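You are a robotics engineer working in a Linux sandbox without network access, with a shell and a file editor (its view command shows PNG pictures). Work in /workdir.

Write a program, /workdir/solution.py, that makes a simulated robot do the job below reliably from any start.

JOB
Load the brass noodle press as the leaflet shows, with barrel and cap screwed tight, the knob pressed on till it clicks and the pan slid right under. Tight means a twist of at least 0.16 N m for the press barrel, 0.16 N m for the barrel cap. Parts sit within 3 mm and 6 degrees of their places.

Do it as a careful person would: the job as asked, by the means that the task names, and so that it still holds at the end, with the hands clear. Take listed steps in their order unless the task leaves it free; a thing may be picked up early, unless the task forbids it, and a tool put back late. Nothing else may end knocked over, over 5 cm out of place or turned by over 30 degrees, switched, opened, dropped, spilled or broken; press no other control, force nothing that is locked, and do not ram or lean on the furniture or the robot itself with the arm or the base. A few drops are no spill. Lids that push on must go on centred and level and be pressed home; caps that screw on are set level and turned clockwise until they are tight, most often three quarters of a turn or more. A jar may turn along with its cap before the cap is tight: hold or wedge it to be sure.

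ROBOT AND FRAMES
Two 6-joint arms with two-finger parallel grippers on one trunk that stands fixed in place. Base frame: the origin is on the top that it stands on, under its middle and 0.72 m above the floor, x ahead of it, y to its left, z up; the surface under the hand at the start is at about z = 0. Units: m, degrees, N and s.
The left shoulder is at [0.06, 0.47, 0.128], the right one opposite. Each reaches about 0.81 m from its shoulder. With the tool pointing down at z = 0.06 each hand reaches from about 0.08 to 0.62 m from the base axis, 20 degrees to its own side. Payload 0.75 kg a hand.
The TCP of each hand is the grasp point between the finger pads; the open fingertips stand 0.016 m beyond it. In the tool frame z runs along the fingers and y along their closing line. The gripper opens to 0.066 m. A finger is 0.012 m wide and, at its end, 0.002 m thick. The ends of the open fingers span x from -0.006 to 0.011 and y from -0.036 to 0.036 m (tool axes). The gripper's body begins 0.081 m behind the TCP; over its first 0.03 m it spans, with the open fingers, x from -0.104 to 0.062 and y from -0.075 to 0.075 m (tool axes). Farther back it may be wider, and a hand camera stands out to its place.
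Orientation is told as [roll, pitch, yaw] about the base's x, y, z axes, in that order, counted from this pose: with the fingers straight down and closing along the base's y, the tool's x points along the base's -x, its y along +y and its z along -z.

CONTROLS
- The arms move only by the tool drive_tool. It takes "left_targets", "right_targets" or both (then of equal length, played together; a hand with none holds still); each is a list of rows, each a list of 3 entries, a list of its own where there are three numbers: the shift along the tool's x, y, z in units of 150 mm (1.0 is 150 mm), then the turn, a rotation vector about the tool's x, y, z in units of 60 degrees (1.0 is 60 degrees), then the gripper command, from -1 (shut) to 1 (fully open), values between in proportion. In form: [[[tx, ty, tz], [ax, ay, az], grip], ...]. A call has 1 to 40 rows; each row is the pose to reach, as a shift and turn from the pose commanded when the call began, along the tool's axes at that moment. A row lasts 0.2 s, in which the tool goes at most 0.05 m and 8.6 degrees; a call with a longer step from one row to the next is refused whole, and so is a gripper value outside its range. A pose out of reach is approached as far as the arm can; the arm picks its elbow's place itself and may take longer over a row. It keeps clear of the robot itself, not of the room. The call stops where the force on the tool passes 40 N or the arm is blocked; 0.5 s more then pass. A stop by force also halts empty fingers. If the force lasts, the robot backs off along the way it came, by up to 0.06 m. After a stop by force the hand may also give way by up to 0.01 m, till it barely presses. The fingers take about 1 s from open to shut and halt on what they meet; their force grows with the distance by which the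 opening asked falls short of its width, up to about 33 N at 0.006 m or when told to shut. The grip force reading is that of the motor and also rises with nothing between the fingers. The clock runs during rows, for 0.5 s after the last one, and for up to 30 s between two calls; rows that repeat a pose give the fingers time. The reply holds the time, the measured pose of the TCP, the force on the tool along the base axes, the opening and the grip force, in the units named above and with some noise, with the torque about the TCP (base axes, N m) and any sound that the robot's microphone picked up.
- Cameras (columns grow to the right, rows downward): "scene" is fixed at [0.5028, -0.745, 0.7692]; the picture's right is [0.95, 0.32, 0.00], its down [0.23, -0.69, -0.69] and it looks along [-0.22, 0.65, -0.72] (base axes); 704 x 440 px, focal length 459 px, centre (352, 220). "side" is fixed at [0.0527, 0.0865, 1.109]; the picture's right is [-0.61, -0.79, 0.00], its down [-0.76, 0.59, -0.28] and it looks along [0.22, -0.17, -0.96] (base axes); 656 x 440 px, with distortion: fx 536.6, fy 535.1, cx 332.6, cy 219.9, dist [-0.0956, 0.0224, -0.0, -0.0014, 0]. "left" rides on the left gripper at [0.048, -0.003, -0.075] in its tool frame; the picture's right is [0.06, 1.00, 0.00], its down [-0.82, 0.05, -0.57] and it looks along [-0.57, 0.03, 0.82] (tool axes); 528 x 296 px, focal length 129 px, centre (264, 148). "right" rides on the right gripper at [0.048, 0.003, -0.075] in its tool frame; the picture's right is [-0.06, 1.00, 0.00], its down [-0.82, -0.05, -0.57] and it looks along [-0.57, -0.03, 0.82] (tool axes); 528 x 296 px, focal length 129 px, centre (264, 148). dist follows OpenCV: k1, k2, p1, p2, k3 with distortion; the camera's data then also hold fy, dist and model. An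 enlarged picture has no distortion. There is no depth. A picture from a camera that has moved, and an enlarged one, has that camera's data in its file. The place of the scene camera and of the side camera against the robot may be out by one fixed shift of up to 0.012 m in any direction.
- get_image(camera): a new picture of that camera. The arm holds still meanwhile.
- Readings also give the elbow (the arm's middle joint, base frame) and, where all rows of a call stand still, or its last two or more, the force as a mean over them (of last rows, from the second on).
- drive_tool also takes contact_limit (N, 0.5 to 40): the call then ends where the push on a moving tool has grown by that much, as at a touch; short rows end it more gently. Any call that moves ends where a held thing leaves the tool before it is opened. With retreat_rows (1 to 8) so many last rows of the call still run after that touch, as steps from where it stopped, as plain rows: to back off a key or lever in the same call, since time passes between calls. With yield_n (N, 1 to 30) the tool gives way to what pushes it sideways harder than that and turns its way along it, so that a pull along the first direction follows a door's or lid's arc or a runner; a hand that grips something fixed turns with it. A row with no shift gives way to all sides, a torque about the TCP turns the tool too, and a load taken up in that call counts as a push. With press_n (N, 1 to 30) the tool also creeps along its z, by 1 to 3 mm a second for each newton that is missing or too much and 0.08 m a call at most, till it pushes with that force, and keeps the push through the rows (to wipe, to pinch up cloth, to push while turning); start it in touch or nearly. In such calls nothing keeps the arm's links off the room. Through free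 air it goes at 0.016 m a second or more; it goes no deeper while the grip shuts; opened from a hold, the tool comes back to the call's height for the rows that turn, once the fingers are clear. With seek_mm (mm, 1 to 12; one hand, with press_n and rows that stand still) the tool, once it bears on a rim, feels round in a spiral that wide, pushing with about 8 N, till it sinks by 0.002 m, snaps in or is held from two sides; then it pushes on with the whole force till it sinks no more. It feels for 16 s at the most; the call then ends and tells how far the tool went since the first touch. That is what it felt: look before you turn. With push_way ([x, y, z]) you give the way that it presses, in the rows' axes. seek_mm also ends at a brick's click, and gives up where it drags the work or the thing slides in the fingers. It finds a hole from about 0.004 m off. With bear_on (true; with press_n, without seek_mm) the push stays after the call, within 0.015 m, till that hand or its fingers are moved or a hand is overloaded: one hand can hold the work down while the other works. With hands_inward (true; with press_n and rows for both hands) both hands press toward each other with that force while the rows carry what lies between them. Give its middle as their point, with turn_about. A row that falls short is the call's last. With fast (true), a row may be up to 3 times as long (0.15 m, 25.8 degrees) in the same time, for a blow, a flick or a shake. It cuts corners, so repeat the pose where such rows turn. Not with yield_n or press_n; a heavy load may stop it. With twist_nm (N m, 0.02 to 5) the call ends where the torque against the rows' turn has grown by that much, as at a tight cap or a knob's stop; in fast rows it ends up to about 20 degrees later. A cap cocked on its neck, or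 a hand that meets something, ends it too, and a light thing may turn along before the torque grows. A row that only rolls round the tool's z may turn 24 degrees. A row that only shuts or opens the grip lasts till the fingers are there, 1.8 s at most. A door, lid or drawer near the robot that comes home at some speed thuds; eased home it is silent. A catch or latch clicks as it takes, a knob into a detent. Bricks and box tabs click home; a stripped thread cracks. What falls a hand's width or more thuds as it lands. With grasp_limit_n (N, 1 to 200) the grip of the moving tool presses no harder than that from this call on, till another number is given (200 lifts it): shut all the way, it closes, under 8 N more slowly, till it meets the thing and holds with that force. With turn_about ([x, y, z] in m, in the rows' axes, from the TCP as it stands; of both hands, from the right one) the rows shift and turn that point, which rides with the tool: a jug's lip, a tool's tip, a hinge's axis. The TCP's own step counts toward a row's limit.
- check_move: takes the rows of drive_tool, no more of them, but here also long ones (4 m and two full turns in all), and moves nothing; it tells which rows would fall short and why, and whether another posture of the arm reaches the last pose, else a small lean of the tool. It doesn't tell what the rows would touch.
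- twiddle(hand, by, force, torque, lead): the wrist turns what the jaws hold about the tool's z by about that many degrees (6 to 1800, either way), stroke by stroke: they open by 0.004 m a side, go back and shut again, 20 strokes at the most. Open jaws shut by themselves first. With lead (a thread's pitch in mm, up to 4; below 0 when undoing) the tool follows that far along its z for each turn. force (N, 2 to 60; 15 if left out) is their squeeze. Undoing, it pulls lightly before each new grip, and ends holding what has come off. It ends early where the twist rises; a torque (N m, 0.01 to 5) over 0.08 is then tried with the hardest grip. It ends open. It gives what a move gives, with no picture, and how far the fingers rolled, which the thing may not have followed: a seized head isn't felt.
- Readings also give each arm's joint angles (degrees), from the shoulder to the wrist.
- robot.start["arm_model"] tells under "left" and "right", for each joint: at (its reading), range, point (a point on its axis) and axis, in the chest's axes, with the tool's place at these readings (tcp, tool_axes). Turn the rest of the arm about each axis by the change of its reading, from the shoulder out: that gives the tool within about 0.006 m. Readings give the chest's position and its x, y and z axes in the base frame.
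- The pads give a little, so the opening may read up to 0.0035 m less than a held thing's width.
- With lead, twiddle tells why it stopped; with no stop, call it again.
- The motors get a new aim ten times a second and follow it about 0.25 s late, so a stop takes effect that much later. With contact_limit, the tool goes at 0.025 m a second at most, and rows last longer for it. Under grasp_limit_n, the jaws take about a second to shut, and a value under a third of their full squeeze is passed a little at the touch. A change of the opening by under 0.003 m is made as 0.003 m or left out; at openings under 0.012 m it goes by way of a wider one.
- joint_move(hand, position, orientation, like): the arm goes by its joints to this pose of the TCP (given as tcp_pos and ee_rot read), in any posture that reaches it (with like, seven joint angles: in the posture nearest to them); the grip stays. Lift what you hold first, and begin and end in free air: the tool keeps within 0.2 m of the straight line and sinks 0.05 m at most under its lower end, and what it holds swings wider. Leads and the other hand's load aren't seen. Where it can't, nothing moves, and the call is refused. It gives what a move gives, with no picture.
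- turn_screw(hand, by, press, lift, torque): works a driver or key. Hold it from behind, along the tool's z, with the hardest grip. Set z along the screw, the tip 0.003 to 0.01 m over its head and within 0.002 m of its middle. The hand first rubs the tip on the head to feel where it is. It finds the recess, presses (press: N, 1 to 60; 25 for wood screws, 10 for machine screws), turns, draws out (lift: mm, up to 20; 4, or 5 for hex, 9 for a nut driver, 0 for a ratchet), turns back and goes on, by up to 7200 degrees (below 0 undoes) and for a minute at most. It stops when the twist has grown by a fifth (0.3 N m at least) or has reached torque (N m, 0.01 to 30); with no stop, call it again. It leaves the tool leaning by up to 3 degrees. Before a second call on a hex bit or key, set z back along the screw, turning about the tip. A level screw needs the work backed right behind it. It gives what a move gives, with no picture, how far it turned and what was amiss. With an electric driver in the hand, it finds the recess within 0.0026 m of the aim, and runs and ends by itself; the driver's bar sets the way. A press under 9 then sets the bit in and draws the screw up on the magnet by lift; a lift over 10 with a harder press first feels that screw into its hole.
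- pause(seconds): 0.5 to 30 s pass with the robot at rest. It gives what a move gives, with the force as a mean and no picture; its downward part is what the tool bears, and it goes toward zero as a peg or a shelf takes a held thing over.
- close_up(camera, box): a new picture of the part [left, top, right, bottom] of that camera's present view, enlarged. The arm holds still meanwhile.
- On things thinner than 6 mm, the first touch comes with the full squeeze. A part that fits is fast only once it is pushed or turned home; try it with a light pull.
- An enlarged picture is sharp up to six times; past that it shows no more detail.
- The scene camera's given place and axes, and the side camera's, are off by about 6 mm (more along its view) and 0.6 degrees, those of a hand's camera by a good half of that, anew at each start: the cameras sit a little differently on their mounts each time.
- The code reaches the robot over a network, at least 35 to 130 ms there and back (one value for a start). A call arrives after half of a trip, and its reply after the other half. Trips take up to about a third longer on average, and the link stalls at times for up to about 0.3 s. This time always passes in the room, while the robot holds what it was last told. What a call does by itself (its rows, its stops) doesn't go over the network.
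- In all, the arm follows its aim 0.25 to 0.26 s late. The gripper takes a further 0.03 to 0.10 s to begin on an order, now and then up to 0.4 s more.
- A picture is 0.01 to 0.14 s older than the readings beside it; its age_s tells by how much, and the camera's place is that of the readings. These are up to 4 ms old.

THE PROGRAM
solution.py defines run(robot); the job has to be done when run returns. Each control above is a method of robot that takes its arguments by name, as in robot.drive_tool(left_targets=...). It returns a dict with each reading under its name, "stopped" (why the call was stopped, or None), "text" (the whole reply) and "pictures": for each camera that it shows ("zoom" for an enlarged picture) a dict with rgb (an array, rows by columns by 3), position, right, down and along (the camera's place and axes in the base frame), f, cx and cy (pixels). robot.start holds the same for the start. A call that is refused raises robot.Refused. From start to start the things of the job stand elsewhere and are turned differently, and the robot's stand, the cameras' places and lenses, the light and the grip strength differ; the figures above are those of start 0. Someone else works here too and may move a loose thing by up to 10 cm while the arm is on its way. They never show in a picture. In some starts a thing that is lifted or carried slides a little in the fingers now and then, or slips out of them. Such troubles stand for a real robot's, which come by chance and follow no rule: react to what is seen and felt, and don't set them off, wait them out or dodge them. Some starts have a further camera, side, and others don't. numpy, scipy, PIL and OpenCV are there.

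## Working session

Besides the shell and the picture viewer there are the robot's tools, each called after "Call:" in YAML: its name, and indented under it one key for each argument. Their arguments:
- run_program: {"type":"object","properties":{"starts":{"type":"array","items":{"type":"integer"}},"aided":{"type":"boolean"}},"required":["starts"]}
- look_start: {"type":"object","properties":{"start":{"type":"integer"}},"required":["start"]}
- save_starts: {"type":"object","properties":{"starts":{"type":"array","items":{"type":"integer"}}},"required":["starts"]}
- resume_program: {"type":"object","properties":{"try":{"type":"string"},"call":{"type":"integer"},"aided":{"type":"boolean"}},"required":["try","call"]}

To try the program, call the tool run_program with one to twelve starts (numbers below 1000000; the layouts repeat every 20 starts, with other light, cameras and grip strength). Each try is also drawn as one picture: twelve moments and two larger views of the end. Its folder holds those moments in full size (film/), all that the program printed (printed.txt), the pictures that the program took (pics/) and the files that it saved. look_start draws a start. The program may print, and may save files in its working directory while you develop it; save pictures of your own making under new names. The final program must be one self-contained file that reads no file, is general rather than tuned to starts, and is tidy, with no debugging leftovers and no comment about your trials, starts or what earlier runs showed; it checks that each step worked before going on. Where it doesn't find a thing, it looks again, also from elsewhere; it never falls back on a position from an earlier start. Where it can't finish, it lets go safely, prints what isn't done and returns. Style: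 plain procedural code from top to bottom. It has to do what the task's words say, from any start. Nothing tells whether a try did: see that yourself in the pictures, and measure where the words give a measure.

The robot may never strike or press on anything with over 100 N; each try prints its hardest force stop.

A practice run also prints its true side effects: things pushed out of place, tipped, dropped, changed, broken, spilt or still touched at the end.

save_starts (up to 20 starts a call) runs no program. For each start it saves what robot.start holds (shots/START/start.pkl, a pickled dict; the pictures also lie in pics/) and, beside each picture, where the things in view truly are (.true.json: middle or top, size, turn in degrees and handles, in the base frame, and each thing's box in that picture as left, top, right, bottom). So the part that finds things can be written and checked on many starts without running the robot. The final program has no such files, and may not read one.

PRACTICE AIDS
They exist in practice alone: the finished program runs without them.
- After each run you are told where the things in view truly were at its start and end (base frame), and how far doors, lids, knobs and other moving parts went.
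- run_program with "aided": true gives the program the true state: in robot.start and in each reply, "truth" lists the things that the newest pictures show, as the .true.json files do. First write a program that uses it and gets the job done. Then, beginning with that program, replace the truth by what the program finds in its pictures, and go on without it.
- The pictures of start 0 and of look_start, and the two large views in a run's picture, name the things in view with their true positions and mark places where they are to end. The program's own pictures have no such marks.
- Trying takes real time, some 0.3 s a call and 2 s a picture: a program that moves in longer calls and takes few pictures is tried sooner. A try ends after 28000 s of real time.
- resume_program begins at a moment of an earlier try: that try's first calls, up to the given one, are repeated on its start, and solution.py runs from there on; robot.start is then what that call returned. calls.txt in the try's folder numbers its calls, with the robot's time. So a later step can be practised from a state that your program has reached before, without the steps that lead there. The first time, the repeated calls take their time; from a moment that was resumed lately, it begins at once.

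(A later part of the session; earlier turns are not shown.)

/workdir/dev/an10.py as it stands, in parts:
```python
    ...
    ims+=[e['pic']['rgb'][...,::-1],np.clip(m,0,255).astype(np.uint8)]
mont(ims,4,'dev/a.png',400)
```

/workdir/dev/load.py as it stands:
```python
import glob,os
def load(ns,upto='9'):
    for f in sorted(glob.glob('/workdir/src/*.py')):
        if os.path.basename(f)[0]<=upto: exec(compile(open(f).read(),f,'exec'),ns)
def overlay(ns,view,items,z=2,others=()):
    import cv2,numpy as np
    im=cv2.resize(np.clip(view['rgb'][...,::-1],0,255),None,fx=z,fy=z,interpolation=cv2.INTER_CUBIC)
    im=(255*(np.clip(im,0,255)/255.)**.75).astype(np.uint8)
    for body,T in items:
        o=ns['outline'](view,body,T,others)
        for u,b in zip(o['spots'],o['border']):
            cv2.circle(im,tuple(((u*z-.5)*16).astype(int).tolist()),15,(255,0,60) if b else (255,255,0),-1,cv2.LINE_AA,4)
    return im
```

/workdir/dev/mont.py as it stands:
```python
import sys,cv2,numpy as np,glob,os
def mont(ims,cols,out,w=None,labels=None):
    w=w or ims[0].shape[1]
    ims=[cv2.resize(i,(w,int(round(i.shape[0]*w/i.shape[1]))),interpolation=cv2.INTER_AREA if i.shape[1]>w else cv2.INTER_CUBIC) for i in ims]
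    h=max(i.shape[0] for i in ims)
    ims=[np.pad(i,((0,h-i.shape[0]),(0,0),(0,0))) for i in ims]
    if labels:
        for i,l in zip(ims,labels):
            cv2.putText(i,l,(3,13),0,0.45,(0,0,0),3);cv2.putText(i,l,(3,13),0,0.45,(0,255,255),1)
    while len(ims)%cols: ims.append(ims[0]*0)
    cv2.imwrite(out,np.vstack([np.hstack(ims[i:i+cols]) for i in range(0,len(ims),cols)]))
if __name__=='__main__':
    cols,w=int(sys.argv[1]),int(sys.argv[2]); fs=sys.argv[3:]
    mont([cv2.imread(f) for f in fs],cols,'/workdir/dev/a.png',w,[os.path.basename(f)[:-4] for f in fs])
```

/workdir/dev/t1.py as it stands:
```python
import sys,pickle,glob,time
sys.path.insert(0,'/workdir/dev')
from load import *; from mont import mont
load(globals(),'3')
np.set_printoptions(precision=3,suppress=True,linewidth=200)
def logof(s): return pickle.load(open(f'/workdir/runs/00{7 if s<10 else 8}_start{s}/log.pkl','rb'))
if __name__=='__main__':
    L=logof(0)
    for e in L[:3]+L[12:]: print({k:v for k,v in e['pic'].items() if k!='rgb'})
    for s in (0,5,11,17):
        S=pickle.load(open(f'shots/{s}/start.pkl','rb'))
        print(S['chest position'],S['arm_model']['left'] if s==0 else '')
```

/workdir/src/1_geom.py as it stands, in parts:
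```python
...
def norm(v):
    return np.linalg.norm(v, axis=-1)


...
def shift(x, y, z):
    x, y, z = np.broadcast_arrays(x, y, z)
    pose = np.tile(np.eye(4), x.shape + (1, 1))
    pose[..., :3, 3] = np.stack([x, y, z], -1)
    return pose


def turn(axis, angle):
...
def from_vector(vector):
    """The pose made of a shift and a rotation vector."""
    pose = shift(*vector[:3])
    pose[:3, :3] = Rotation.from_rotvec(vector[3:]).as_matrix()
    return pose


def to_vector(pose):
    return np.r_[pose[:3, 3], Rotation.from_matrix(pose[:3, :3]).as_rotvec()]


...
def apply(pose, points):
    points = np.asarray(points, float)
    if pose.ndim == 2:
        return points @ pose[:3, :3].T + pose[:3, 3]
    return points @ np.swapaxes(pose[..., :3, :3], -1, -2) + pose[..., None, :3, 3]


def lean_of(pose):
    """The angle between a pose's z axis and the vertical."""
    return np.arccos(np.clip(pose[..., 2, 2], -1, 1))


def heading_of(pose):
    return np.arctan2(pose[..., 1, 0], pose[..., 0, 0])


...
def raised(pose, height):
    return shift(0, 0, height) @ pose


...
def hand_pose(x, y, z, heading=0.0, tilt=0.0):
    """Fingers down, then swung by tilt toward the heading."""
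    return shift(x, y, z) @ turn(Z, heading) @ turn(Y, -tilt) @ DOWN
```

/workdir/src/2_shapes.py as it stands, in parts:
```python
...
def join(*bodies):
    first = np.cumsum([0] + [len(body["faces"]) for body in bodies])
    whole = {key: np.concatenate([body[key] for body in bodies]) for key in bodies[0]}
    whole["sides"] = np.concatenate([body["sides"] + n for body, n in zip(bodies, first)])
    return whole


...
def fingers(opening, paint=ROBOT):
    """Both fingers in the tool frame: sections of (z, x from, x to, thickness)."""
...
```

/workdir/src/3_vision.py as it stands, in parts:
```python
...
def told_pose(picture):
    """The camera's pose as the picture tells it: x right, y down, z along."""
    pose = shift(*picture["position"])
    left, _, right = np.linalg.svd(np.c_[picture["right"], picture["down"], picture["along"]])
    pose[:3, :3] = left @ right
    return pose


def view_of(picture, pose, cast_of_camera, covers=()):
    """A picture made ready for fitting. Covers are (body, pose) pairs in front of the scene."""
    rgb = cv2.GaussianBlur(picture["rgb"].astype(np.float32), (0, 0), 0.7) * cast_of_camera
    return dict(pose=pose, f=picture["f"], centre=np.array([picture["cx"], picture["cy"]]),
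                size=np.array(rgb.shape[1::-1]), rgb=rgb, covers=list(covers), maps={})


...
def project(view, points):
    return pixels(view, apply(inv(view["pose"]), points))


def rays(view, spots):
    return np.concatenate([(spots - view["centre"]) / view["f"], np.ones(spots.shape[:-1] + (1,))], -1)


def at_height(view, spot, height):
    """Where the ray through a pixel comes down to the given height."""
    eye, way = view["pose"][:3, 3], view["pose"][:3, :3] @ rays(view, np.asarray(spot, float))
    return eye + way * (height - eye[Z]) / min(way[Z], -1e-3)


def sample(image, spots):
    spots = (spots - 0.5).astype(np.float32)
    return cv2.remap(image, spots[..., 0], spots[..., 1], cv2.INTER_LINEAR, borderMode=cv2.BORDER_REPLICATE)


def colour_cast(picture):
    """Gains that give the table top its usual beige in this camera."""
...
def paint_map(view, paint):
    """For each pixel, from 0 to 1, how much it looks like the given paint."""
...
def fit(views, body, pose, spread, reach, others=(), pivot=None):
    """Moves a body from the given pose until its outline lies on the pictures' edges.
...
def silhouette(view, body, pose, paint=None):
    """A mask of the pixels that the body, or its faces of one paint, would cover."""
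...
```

```bash
cd /workdir && cat > src/4_arm.py <<'EOF'


# ---------------------------------------------------------------- arms

SIDE = {"left": 1, "right": -1}
UPPER_ARM, FOREARM, HAND_LENGTH, ELBOW_KINK = 0.30594, 0.3, 0.1998, np.arctan2(0.06, 0.3)
LOWEST = np.array([-150, -90, 17, -150, 14, -170]) * DEG
HIGHEST = np.array([150, 62, 160, 150, 122, 170]) * DEG
FRICTION = np.array([0.16, 0.8, 0.5, 0.12, 0.24, 0.13]) * DEG
OPEN = 0.066


class Setback(Exception):
    """A step did not go as planned."""


def links(arm, joints):
    """The frames of forearm (at the elbow) and tool."""
    swing, shoulder, elbow, twist, bend, roll = np.moveaxis(joints, -1, 0)
    forearm = (shift(*arm["shoulder"]) @ turn(Z, swing) @ turn(Y, shoulder + ELBOW_KINK)
               @ shift(0, 0, UPPER_ARM) @ turn(Y, elbow - ELBOW_KINK))
    return forearm, (forearm @ shift(0, 0, FOREARM) @ turn(Z, twist) @ turn(Y, bend)
                     @ turn(Z, roll) @ shift(0, 0, HAND_LENGTH))


def tool_at(arm, joints):
    return links(arm, joints)[1]


def joints_for(arm, tool):
    """The joint angles that give a tool pose; beyond reach, those of the stretched arm."""
    wrist = tool[..., :3, 3] - tool[..., :3, Z] * HAND_LENGTH - arm["shoulder"]
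    swing = np.arctan2(wrist[..., Y], wrist[..., X])
    elbow = np.arccos(np.clip((norm(wrist) ** 2 - UPPER_ARM ** 2 - FOREARM ** 2) / (2 * UPPER_ARM * FOREARM), -1, 1))
    shoulder = (np.arctan2(norm(wrist[..., :2]), wrist[..., Z])
                - np.arctan2(FOREARM * np.sin(elbow), UPPER_ARM + FOREARM * np.cos(elbow)))
    rest = turn(Y, -shoulder - elbow) @ turn(Z, -swing) @ tool
    return np.stack([swing, shoulder - ELBOW_KINK, elbow + ELBOW_KINK, np.arctan2(rest[..., 1, 2], rest[..., 0, 2]),
                     lean_of(rest), np.arctan2(rest[..., 2, 1], -rest[..., 2, 0])], -1)


def slack(arm, joints):
    """How far the joints stay from the ends of their useful ranges; below 0 is out of reach."""
    read = joints - arm["offsets"]
    margin = np.minimum(read - LOWEST, HIGHEST - read)
    margin[..., 2] = np.minimum(margin[..., 2], joints[..., 2] - LOWEST[2])
    return margin.min(-1)


def read_pose(reply, hand):
    angles = Rotation.from_euler("xyz", reply[hand + "_ee_rot"], degrees=True)
    return from_vector(np.r_[reply[hand + "_tcp_pos"], angles.as_rotvec()]) @ DOWN


def new_arm(robot, hand):
    start = robot.start
    shoulder = np.add(start["arm_model"][hand]["point"][1], start["chest position"])
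    picture = start["pictures"][hand]
    arm = dict(robot=robot, hand=hand, shoulder=shoulder, offsets=np.zeros(6), mount=np.eye(4),
               camera=inv(read_pose(start, hand)) @ told_pose(picture), cast=colour_cast(picture),
               way=np.zeros(6), drift=np.zeros(6), asked=OPEN, held=None, command=None)
    take_readings(arm, start)
    return arm


def take_readings(arm, reply):
    arm["read"] = joints_for(arm, read_pose(reply, arm["hand"]))
    arm["opening"] = reply[arm["hand"] + "_grip_width"]


def true_joints(arm):
    return arm["read"] + arm["offsets"]


def true_tool(arm):
    return tool_at(arm, true_joints(arm))


def lead(arm, joints, way):
    """How far the command must lie beyond the joints, against gravity and friction."""
    forearm = -0.46 * DEG * np.sin(joints[1] + joints[2])
    sag = np.array([0, forearm - 1.25 * DEG * np.sin(joints[1] + ELBOW_KINK), forearm, 0, 0, 0])
    return sag + arm["drift"] + FRICTION * way


def guess_command(arm):
    """After a call that set the command by itself, takes it to be what holds the arm here."""
    arm["way"] = np.zeros(6)
    arm["command"] = arm["read"] + lead(arm, arm["read"], arm["way"])


def reset_command(arm):
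    """In free air, gives the arm a known command at the place where it is."""
    arm["drift"] = np.zeros(6)
    guess_command(arm)
    pose = tool_at(arm, arm["command"])
    angles = Rotation.from_matrix((pose @ DOWN)[:3, :3]).as_euler("xyz", degrees=True)
    take_readings(arm, arm["robot"].joint_move(hand=arm["hand"], position=pose[:3, 3].tolist(),
                                               orientation=angles.tolist()))


def drive(arm, commands, **options):
    """Plays commanded joint angles, one row each, and returns the last reply."""
    for first in range(0, len(commands), 40):
        rows, part = [], commands[first:first + 40]
        for pose in inv(tool_at(arm, arm["command"])) @ tool_at(arm, np.array(part)):
            vector = to_vector(pose)
            rows.append([(vector[:3] / 0.15).tolist(), (vector[3:] / (60 * DEG)).tolist(),
                         float(2 * arm["asked"] / OPEN - 1)])
        reply = arm["robot"].drive_tool(**{arm["hand"] + "_targets": rows}, **options)
        take_readings(arm, reply)
        arm["command"] = part[-1]
        if reply["stopped"]:
            guess_command(arm)
            break
    return reply


def steps_between(arm, first, last, stride):
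    """Joint angles from first (left out) to last, with the tool moving by stride at most."""
    count = 1
    while True:
        path = first + np.linspace(0, 1, count + 1)[:, None] * (last - first)
        poses = tool_at(arm, path)
        moves = np.array([to_vector(step) for step in inv(poses[:-1]) @ poses[1:]])
        excess = max(norm(moves[:, :3]).max() / stride, norm(moves[:, 3:]).max() / (7.5 * DEG))
        if excess <= 1:
            return list(path[1:])
        count = max(count + 1, int(count * excess))


def follow(arm, path, stride=0.04, free=True, **options):
    """Moves through true joint angles. In free air it also learns how the joints trail."""
    commands, before, begin = [arm["command"]], arm["read"], arm["read"]
    for joints in np.array(path) - arm["offsets"]:
        moving = abs(joints - before) > 0.02 * DEG
        arm["way"] = np.where(moving, np.sign(joints - before), 0.5 * arm["way"])
        command = joints + lead(arm, joints, arm["way"])
        taut = before + lead(arm, before, arm["way"])
        if norm(joints - before) > 3 * DEG and norm(taut - commands[-1]) > 0.7 * DEG:
            commands += steps_between(arm, commands[-1], taut, 0.04)
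        commands += steps_between(arm, commands[-1], command, stride if len(commands) > 1 else max(stride, 0.025))
        before = joints
    reply = drive(arm, commands[1:], **options)
    if reply["stopped"] and free:
        raise Setback(f"the {arm['hand']} arm was stopped: {reply['stopped']}")
    if free:
        short = np.where(moving, joints - arm["read"], 0)
        arm["drift"] = np.clip(arm["drift"] + 0.4 * short, -0.8 * DEG, 0.8 * DEG)
    return reply


def straight(arm, goal, begin=None):
    """True joint angles along the straight line from the tool's pose to the goal."""
    begin = true_tool(arm) if begin is None else begin
    vector = to_vector(inv(begin) @ goal)
    count = int(max(norm(vector[:3]) / 0.015, norm(vector[3:]) / (5 * DEG))) + 1
    return joints_for(arm, np.array([begin @ from_vector(vector * (k + 1) / count) for k in range(count)]))


def go_straight(arm, goal, stride=0.025, **options):
    return follow(arm, straight(arm, goal), stride, **options)


def nudge(arm, goal, point, free=True):
    """A short move that brings a point of the tool to where the goal has it.

    The wrist sticks and jumps, so it is left alone while the tool's turn is nearly right.
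    """
    joints, wanted = true_joints(arm), joints_for(arm, goal)
    loose = abs(wanted - joints) > np.array([0, 0, 0, 0.5, 0.6, 0.8]) * DEG
    wanted = np.where(loose, wanted, joints)
    for _ in range(3):
        spots = apply(tool_at(arm, wanted + 1e-4 * np.r_[np.zeros((1, 6)), np.eye(6)[:3]]), [point])[:, 0]
        wanted[:3] += np.linalg.lstsq((spots[1:] - spots[0]).T / 1e-4, apply(goal, point) - spots[0], rcond=0.01)[0]
    return follow(arm, [wanted], 0.02, free)


def settle(arm, goal, point, across, upward, tries=8):
    """Nudges until the point is within the given distances of its goal, across and upward."""
    for _ in range(tries):
        miss = apply(goal, point) - apply(true_tool(arm), point)
        if norm(miss[:2]) < across and abs(miss[Z]) < upward:
            return
        nudge(arm, raised(goal, -miss[Z]) if abs(miss[Z]) < 0.7 * upward else goal, point)


def set_grip(arm, opening, force=200):
    """Opens or shuts the fingers with the arm at rest."""
    arm["asked"] = float(np.clip(opening, 0, OPEN))
    return drive(arm, [arm["command"]] * 2, grasp_limit_n=force)
EOF
cat > src/5_room.py <<'EOF'


# ---------------------------------------------------------------- keeping clear

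def rod(radius, low, high):
    return (-radius, radius, -radius, radius, low, high, radius)


# Hulls are boxes (x from, to, y from, to, z from, to) with upright edges rounded by a radius.
HULLS = {
    "stand": [(-42, 42, -70, 70, 74, 90, 0), (-85, 62, -78, 78, 0, 14, 0), (-40, 40, 46, 64, 0, 90, 0),
              (-40, 40, -64, -46, 0, 90, 0), (-15, 15, -105, 105, 0, 9, 0), rod(23.5, 90, 97)],
    "die cup": [rod(19, 0, 17)],
    "dough": [rod(15, 0, 45)],
    "barrel": [rod(28, 0, 14.4), rod(23, 0, 80)],
    "piston": [rod(19, 0, 11), rod(5, 0, 88)],
    "cap": [rod(28, 0, 16.4)],
    "knob": [rod(14, 0, 15), rod(21, 15, 31)],
    "pan": [(-50, 50, -43, 43, 0, 40, 9), (-99, -50, -6, 6, 18, 38, 0)],
    "pole": [rod(50, 0, 45), rod(30, 0, 900)],
    "arm base": [rod(105, 0, 25), rod(70, 0, 170)],
}
PAD = np.array([0.0027, 0, 0.009])


def hand_balls(opening):
    """Balls (x, y, z, radius) that fill the gripper, in the tool frame."""
    balls = [(x, y, -90, 19) for x in (-12, 12) for y in range(-57, 58, 19)]
    balls += [(47, y, z, 17) for y in (-9, 9) for z in (-82, -103)]
    balls += [(x, y, z, 24) for x in (-45, -70, -96) for y in (-14, 14) for z in (-112, -138)]
    balls += [(0, 0, z, 42) for z in (-130, -165, -200)]
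    for z in np.linspace(14.3, -70, 13):
        low, high, thick = (np.interp(z, (-46, -25, 15.3), ends) for ends in ((-14, -8.7, -2.1), (29, 16, 7.5), (22, 19, 2)))
        balls += [(x, side * (opening / MM / 2 + y), z, 1) for x in np.linspace(low + 1, high - 1, 3)
                  for y in (1, thick - 1) for side in (1, -1)]
    return np.array(balls) * MM


def load_balls(name, pose):
    """Balls of no size over the skin of a held thing."""
    edges = SHAPES[name]["edges"]
    points = np.concatenate([edges[:, 0], edges.mean(1)])
    points = apply(pose, points[np.unique(np.round(points / 0.012), axis=0, return_index=True)[1]])
    return np.c_[points, np.zeros(len(points))]


def distance_to(points, name, pose):
    """The distance of points from a thing's hull, below 0 inside it."""
    local, nearest = apply(inv(pose), points) / MM, np.inf
    for *spans, radius in HULLS[name]:
        low, high = np.reshape(spans, (3, 2)).T
        beyond = abs(local - (low + high) / 2) - (high - low) / 2 + [radius, radius, 0]
        across = norm(np.maximum(beyond[..., :2], 0)) + np.minimum(beyond[..., :2].max(-1), 0) - radius
        both = np.stack([across, beyond[..., Z]], -1)
        nearest = np.minimum(nearest, norm(np.maximum(both, 0)) + np.minimum(both.max(-1), 0))
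    return nearest * MM


def obstacles(world, skip=()):
    fixed = [("pole", np.eye(4))] + [("arm base", shift(*arm["shoulder"][:2], 0)) for arm in world["arms"].values()]
    return fixed + [(name, pose) for name, pose in world["things"].items() if name not in skip]


def clearance(world, arm, joints, balls, skip=()):
    """For each set of true joint angles, the least gap between arm and room."""
    forearm, tool = links(arm, np.atleast_2d(joints))
    points = np.concatenate([apply(tool, balls[:, :3]), apply(forearm, np.outer([0.1, 0.17, 0.24], [0, 0, 1]))], 1)
    radii = np.r_[balls[:, 3], [0.04] * 3]
    gaps = points[..., Z] + 0.006 * (radii < 0.002)
    for name, pose in obstacles(world, skip):
        near = norm(points - pose[:3, 3]).min(1) < norm(np.abs(HULLS[name]).max(0)[:6].reshape(3, 2).max(1)) * MM + 0.1
        gaps[near] = np.minimum(gaps[near], distance_to(points[near], name, pose))
    return np.minimum((gaps - radii).min(1), 0.05)


def arm_balls(arm):
    balls = hand_balls(arm["opening"])
    return balls if arm["held"] is None else np.concatenate([balls, load_balls(*arm["held"])])


def travel(world, arm, goal):
    """Moves the tool to a pose through free air, by the shortest of a set of arched routes."""
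    first, last = true_joints(arm), joints_for(arm, goal)
    if slack(arm, last) < -2 * DEG:
        raise Setback(f"the {arm['hand']} arm cannot reach the place")
    balls = arm_balls(arm)
    ends = clearance(world, arm, np.array([first, last]), balls)

    def arched(share, rise, back):
        joints = first + share * (last - first)
        outward = np.array([np.cos(joints[0]), np.sin(joints[0])])
        return joints_for(arm, shift(*-back * outward, rise) @ tool_at(arm, joints))

    arches = [(rise, back) for rise in (0.04, 0.09, 0.15, 0.22) for back in (0, 0.07, 0.15)]
    routes = [[]] + [[arched(share, *arch)] for share in (0.05, 0.5, 0.95) for arch in arches]
    routes += [[arched(0.02, *one), arched(0.98, *other)] for one in arches for other in arches]
    routes = [np.array([first, *route, last]) for route in routes]
    routes = [route for route in routes if np.all(slack(arm, route[1:-1]) > 0)]
    for route in sorted(routes, key=lambda route: norm(np.diff(route[:, :5], axis=0)).sum()):
        path = np.array([step for pair in zip(route, route[1:]) for step in steps_between(arm, *pair, 0.02)])
        spots = tool_at(arm, path)[:, :3, 3]
        needed = np.minimum(*[gap - 0.002 + 0.1 * norm(spots - tool_at(arm, end)[:3, 3])
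                              for gap, end in zip(ends, (first, last))])
        if np.all(clearance(world, arm, path, balls) > np.minimum(needed, 0.025)):
            return follow(arm, route[1:], 0.045 if arm["held"] is None else 0.035)
    raise Setback(f"the {arm['hand']} arm has no free way")


def park(world, arm):
    goal = hand_pose(0.24, 0.48 * SIDE[arm["hand"]], 0.3)
    if norm(true_tool(arm)[:3, 3] - goal[:3, 3]) > 0.05:
        travel(world, arm, goal)
EOF
python3 - <<'EOF'
import pickle,numpy as np,cv2,sys
sys.path.insert(0,'/workdir/dev')
from mont import mont
log=pickle.load(open('/workdir/runs/006_start2/log.pkl','rb'))
print([(e['tag'],e['h']) for e in log])
import glob
print(sorted(glob.glob('/workdir/runs/003_start2/pics/*.png')))
EOF
```

```text
[('own', 'left'), ('ownzoom', 'left'), ('own', 'right'), ('ownzoom', 'right'), ('own', 'left'), ('ownzoom', 'left'), ('own', 'right'), ('ownzoom', 'right'), ('own', 'left'), ('ownzoom', 'left'), ('own', 'right'), ('ownzoom', 'right'), ('own', 'left'), ('ownzoom', 'left'), ('own', 'right'), ('ownzoom', 'right'), ('own', 'left'), ('ownzoom', 'left'), ('own', 'right'), ('ownzoom', 'right'), ('own', 'left'), ('ownzoom', 'left'), ('own', 'right'), ('ownzoom', 'right'), ('press barrel', 'left'), ('press barrel', 'left'), ('press barrel', 'left'), ('die cup', 'left'), ('die cup', 'left'), ('pandan dough', 'left'), ('barrel cap', 'right'), ('barrel cap', 'right'), ('push knob', 'right'), ('piston', 'right'), ('catch pan', 'right'), ('catch pan', 'right'), ('catch pan', 'right'), ('hand', 'right'), ('hand', 'right'), ('hand', 'right'), ('hand', 'right')]
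['/workdir/runs/003_start2/pics/000_left.png', '/workdir/runs/003_start2/pics/000_right.png', '/workdir/runs/003_start2/pics/000_scene.png', '/workdir/runs/003_start2/pics/000_side.png', '/workdir/runs/003_start2/pics/003_scene.png', '/workdir/runs/003_start2/pics/004_zoom.png', '/workdir/runs/003_start2/pics/005_zoom.png', '/workdir/runs/003_start2/pics/006_zoom.png', '/workdir/runs/003_start2/pics/007_zoom.png', '/workdir/runs/003_start2/pics/008_zoom.png', '/workdir/runs/003_start2/pics/009_zoom.png', '/workdir/runs/003_start2/pics/010_zoom.png', '/workdir/runs/003_start2/pics/011_zoom.png', '/workdir/runs/003_start2/pics/012_zoom.png', '/workdir/runs/003_start2/pics/013_side.png', '/workdir/runs/003_start2/pics/014_zoom.png', '/workdir/runs/003_start2/pics/015_zoom.png', '/workdir/runs/003_start2/pics/016_zoom.png', '/workdir/runs/003_start2/pics/017_zoom.png', '/workdir/runs/003_start2/pics/018_zoom.png', '/workdir/runs/003_start2/pics/019_zoom.png', '/workdir/runs/003_start2/pics/020_zoom.png', '/workdir/runs/003_start2/pics/021_zoom.png', '/workdir/runs/003_start2/pics/022_zoom.png']
```

```bash
cd /workdir && cat >> src/3_vision.py <<'EOF'


def open_part(view, others):
    """A mask of the pixels that neither the covers nor the other bodies take up."""
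    taken = np.zeros(view["size"][::-1], np.uint8)
    for body, pose in [*view["covers"], *others]:
        taken |= silhouette(view, body, pose)
    return 1 - cv2.dilate(taken, np.ones((3, 3), np.uint8))


def slide(view, body, pose, reach, usable):
    """Shifts a body over the table to where its silhouette best matches the picture's paints.

    Returns the pose and the match, which is 1 at best.
    """
    middle, size = body["faces"].mean((0, 1)), norm(np.ptp(body["faces"], axis=(0, 1)))
    paints, match = np.unique(body["paint"]), 0.0
    for reach in (reach, reach / 3):
        centre = apply(pose, middle)
        depth = apply(inv(view["pose"]), centre)[Z]
        if depth < 0.02:
            break
        spot, zoom = project(view, centre), min(44 * depth / (size * view["f"]), 2)
        margin = int(np.clip(reach * view["f"] * zoom / depth, 2, 50))
        patch = dict(view, f=view["f"] * zoom, centre=(view["centre"] - spot) * zoom + 50, size=np.array([100, 100]))
        grid = np.stack(np.meshgrid(*[np.arange(-margin, 100 + margin) - 49.5] * 2), -1) / zoom + spot
        seen = sample(usable, grid) * np.all((grid > 0) & (grid < view["size"]), -1)
        shapes = [silhouette(patch, body, pose, paint) for paint in paints]
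        maps = [sample(paint_map(view, paint), grid) for paint in paints]
        whole = np.max(shapes, 0)
        halo = cv2.dilate(whole, np.ones((7, 7), np.uint8)) - whole
        pairs = [*zip(maps, shapes), (1 - np.max(maps, 0), halo)]
        scores = sum(cv2.matchTemplate(np.float32(seen * (2 * image - 1)), np.float32(shape), cv2.TM_CCORR)
                     for image, shape in pairs) / (sum(shape.sum() for _, shape in pairs) + 1)
        best = np.unravel_index(np.argmax(scores), scores.shape)
        match = float(scores[best])
        pose = shift(*(at_height(view, spot + (np.array(best[::-1]) - margin) / zoom, centre[Z]) - centre)) @ pose
    return pose, match


def patches(view, paint, usable, height):
    """Place and width of each patch of a paint, were it at the given height."""
    mask = cv2.morphologyEx(np.uint8(paint_map(view, paint) * usable > 0.5), cv2.MORPH_OPEN, np.ones((3, 3), np.uint8))
    _, _, stats, centres = cv2.connectedComponentsWithStats(mask)
    found = []
    for area, centre in zip(stats[1:, cv2.CC_STAT_AREA], centres[1:] + 0.5):
        place = at_height(view, centre, height)
        if -0.06 < place[X] < 0.75 and abs(place[Y]) < 0.65:
            depth = apply(inv(view["pose"]), place)[Z]
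            found.append((place, np.sqrt(area / norm(rays(view, centre))) * depth / view["f"]))
    return found
EOF
cat > dev/t2.py <<'EOF'
from t1 import *
load(globals(),'5')
ims=[];lab=[]
for s in range(20):
    L=logof(s); out=[]
    casts={};t0=time.time()
    for i in (0,3,6,9,12,13):
        e=L[i]; casts.setdefault(e['h'],colour_cast(e['pic']))
        v=view_of(e['pic'],told_pose(e['pic']),casts[e['h']])
        if i<12: v['covers']=[(fingers(.066),read_pose(e['r'],e['h']))]
        best=None; u=open_part(v,[])
        for p,w in patches(v,WOOD,u,.06):
            if w<.05: continue
            T,m=slide(v,STAND,shift(p[0],p[1],0),.1,u)
            f=fit([v],STAND,T,[.03,.03,.02,.08,.08,.2] if i<12 else [.03,.03,.01,.015,.015,.2],.02); f['m']=m
            if best is None or f['score']>best['score']: best=f
        if best is None: out.append('none'); continue
        T=best['pose']; out.append('%.3f %.3f %3.0f m%.2f s%.2f'%(*T[:2,3],heading_of(T)/DEG,best['m'],best['score']))
        if best['score']<.6: ims.append(overlay(globals(),v,[(STAND,T)])); lab.append(f'{s} {i}')
    print(s,' | '.join(out),'%.1fs'%(time.time()-t0))
mont(ims[:12],3,'dev/a.png',640,lab[:12])
EOF
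python3 dev/t2.py
```

```text
0 0.380 0.057   2 m0.78 s0.75 | 0.361 0.054   0 m0.80 s0.80 | 0.368 0.069  -1 m0.34 s0.63 | 0.357 0.050  -0 m0.24 s0.84 | 0.380 0.065   0 m0.85 s0.83 | 0.391 0.046  -0 m0.85 s0.94 0.3s
1 0.200 -0.011  -1 m0.19 s0.58 | none | 0.214 -0.040   1 m0.66 s0.77 | 0.183 -0.049   1 m0.83 s0.86 | 0.183 -0.049  -0 m0.82 s0.79 | 0.177 -0.049   0 m0.84 s0.86 0.4s
2 0.321 0.010  -2 m0.81 s0.79 | 0.322 0.020  -1 m0.69 s0.77 | 0.322 0.006  -3 m0.38 s0.82 | 0.311 0.018  -1 m0.36 s0.87 | 0.332 -0.000  -0 m0.78 s0.79 | 0.334 0.007   0 m0.83 s0.86 0.3s
3 0.338 0.104  -0 m0.79 s0.86 | 0.319 0.114   0 m0.67 s0.83 | 0.343 0.099  -2 m0.48 s0.77 | 0.307 0.116   0 m0.42 s0.86 | 0.331 0.112  -0 m0.72 s0.76 | 0.331 0.104  -0 m0.80 s0.85 0.3s
4 0.378 -0.066   1 m0.80 s0.75 | 0.384 -0.069  -0 m0.67 s0.76 | none | 0.390 -0.068   1 m0.34 s0.79 | 0.376 -0.054  -0 m0.83 s0.85 | 0.381 -0.053  -0 m0.84 s0.90 0.3s
5 0.334 0.019  -2 m0.70 s0.78 | 0.318 0.010  -1 m0.80 s0.80 | 0.340 0.008  -3 m0.31 s0.72 | 0.311 0.004  -1 m0.41 s0.87 | 0.321 -0.009  -0 m0.76 s0.77 | 0.327 -0.002  -0 m0.84 s0.83 0.3s
6 0.342 0.027  -0 m0.68 s0.78 | 0.339 -0.019   1 m0.60 s0.81 | none | 0.352 -0.006   2 m0.28 s0.87 | 0.334 0.006   0 m0.80 s0.74 | 0.334 0.007  -0 m0.82 s0.85 0.3s
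7 0.334 -0.043   3 m0.77 s0.79 | 0.333 -0.054   0 m0.81 s0.79 | 0.329 -0.014   2 m0.33 s0.83 | 0.336 -0.053   1 m0.40 s0.92 | 0.324 -0.049   1 m0.82 s0.71 | 0.328 -0.043  -0 m0.86 s0.93 0.3s
8 0.286 -0.052   2 m0.69 s0.74 | 0.301 -0.036  -2 m0.73 s0.81 | 0.284 -0.043   2 m0.56 s0.73 | 0.300 -0.033  -3 m0.45 s0.92 | 0.298 -0.057   1 m0.73 s0.69 | 0.278 -0.048  -1 m0.81 s0.82 0.3s
9 0.337 -0.045  -3 m0.65 s0.74 | 0.338 -0.064  -2 m0.75 s0.80 | 0.341 -0.065  -2 m0.32 s0.82 | 0.342 -0.076  -2 m0.36 s0.85 | 0.325 -0.041  -0 m0.78 s0.71 | 0.329 -0.042  -0 m0.83 s0.72 0.3s
10 0.343 0.001  -0 m0.75 s0.80 | 0.358 -0.001  -1 m0.75 s0.85 | 0.345 -0.011  -0 m0.20 s0.80 | none | 0.323 -0.004   0 m0.74 s0.84 | 0.325 -0.003   0 m0.80 s0.82 0.3s
11 0.335 -0.039   1 m0.69 s0.75 | 0.341 -0.026  -1 m0.84 s0.86 | 0.338 -0.032   0 m0.34 s0.86 | 0.335 -0.020  -1 m0.34 s0.89 | 0.327 -0.068  -0 m0.75 s0.80 | 0.332 -0.053  -0 m0.86 s0.93 0.3s
12 0.344 -0.012   7 m0.71 s0.79 | 0.337 0.001  -3 m0.73 s0.83 | 0.330 0.028   5 m0.30 s0.57 | 0.334 -0.013  -3 m0.33 s0.67 | 0.336 -0.008  -0 m0.79 s0.78 | 0.334 -0.008  -0 m0.81 s0.84 0.3s
13 0.379 -0.032   0 m0.63 s0.80 | 0.394 -0.060  -4 m0.75 s0.80 | none | 0.388 -0.074  -3 m0.36 s0.80 | 0.389 -0.049  -0 m0.75 s0.81 | 0.374 -0.056   0 m0.83 s0.82 0.2s
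14 0.385 -0.074   3 m0.59 s0.72 | 0.400 -0.057  -1 m0.73 s0.70 | 0.375 -0.064   3 m0.14 s0.79 | 0.405 -0.053  -1 m0.30 s0.83 | 0.373 -0.051   1 m0.80 s0.79 | 0.368 -0.044  -0 m0.83 s0.86 0.3s
15 0.394 -0.036   1 m0.65 s0.76 | 0.383 -0.050   0 m0.73 s0.77 | none | 0.386 -0.048   0 m0.29 s0.87 | 0.358 -0.028  -0 m0.43 s0.58 | 0.373 -0.045  -0 m0.79 s0.75 0.3s
16 0.322 0.089   1 m0.84 s0.87 | 0.307 0.084   2 m0.70 s0.78 | 0.319 0.096   0 m0.51 s0.86 | 0.315 0.086   2 m0.26 s0.64 | 0.331 0.113  -0 m0.77 s0.81 | 0.324 0.101  -0 m0.84 s0.89 0.3s
17 0.385 -0.049  -3 m0.66 s0.79 | 0.382 -0.039  -2 m0.76 s0.78 | none | 0.378 -0.044  -2 m0.28 s0.89 | 0.362 -0.042   0 m0.84 s0.81 | 0.378 -0.049  -0 m0.86 s0.87 0.2s
18 0.317 0.007  -3 m0.81 s0.80 | 0.339 0.010   1 m0.80 s0.81 | 0.313 -0.001  -3 m0.42 s0.88 | 0.338 0.019   1 m0.29 s0.74 | 0.333 -0.004   0 m0.81 s0.79 | 0.337 0.005  -0 m0.81 s0.85 0.3s
19 0.337 0.001   1 m0.73 s0.79 | 0.326 -0.021   2 m0.74 s0.73 | 0.333 0.009   0 m0.34 s0.77 | 0.332 -0.017   3 m0.32 s0.69 | 0.336 0.007  -0 m0.76 s0.81 | 0.331 -0.004   0 m0.78 s0.82 0.4s
```

```bash
cd /workdir && cat > dev/t4.py <<'EOF'
from t1 import *
load(globals(),'5')
log=pickle.load(open('/workdir/runs/006_start2/log.pkl','rb'))
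ims=[]
for e in [e for e in log if e['tag']=='own' and e['h']=='left']:
    v=view_of(e['pic'],told_pose(e['pic'])@shift(-.0018,-.0014,-.0034),colour_cast(e['pic'])); w=e['r']['left_grip_width']; print(w)
    T=read_pose(e['r'],'left'); m=silhouette(v,fingers(w),T)
    im=overlay(globals(),v,[]); cs,_=cv2.findContours(cv2.resize(m,None,fx=2,fy=2),cv2.RETR_LIST,cv2.CHAIN_APPROX_NONE); cv2.drawContours(im,cs,-1,(0,0,255),1); ims.append(im)
mont(ims[::2]+ims[-1:],2,'dev/a.png',800)
EOF
python3 dev/t4.py
```

```text
0.066
0.0499
0.036
0.017
0.0
0.066
```

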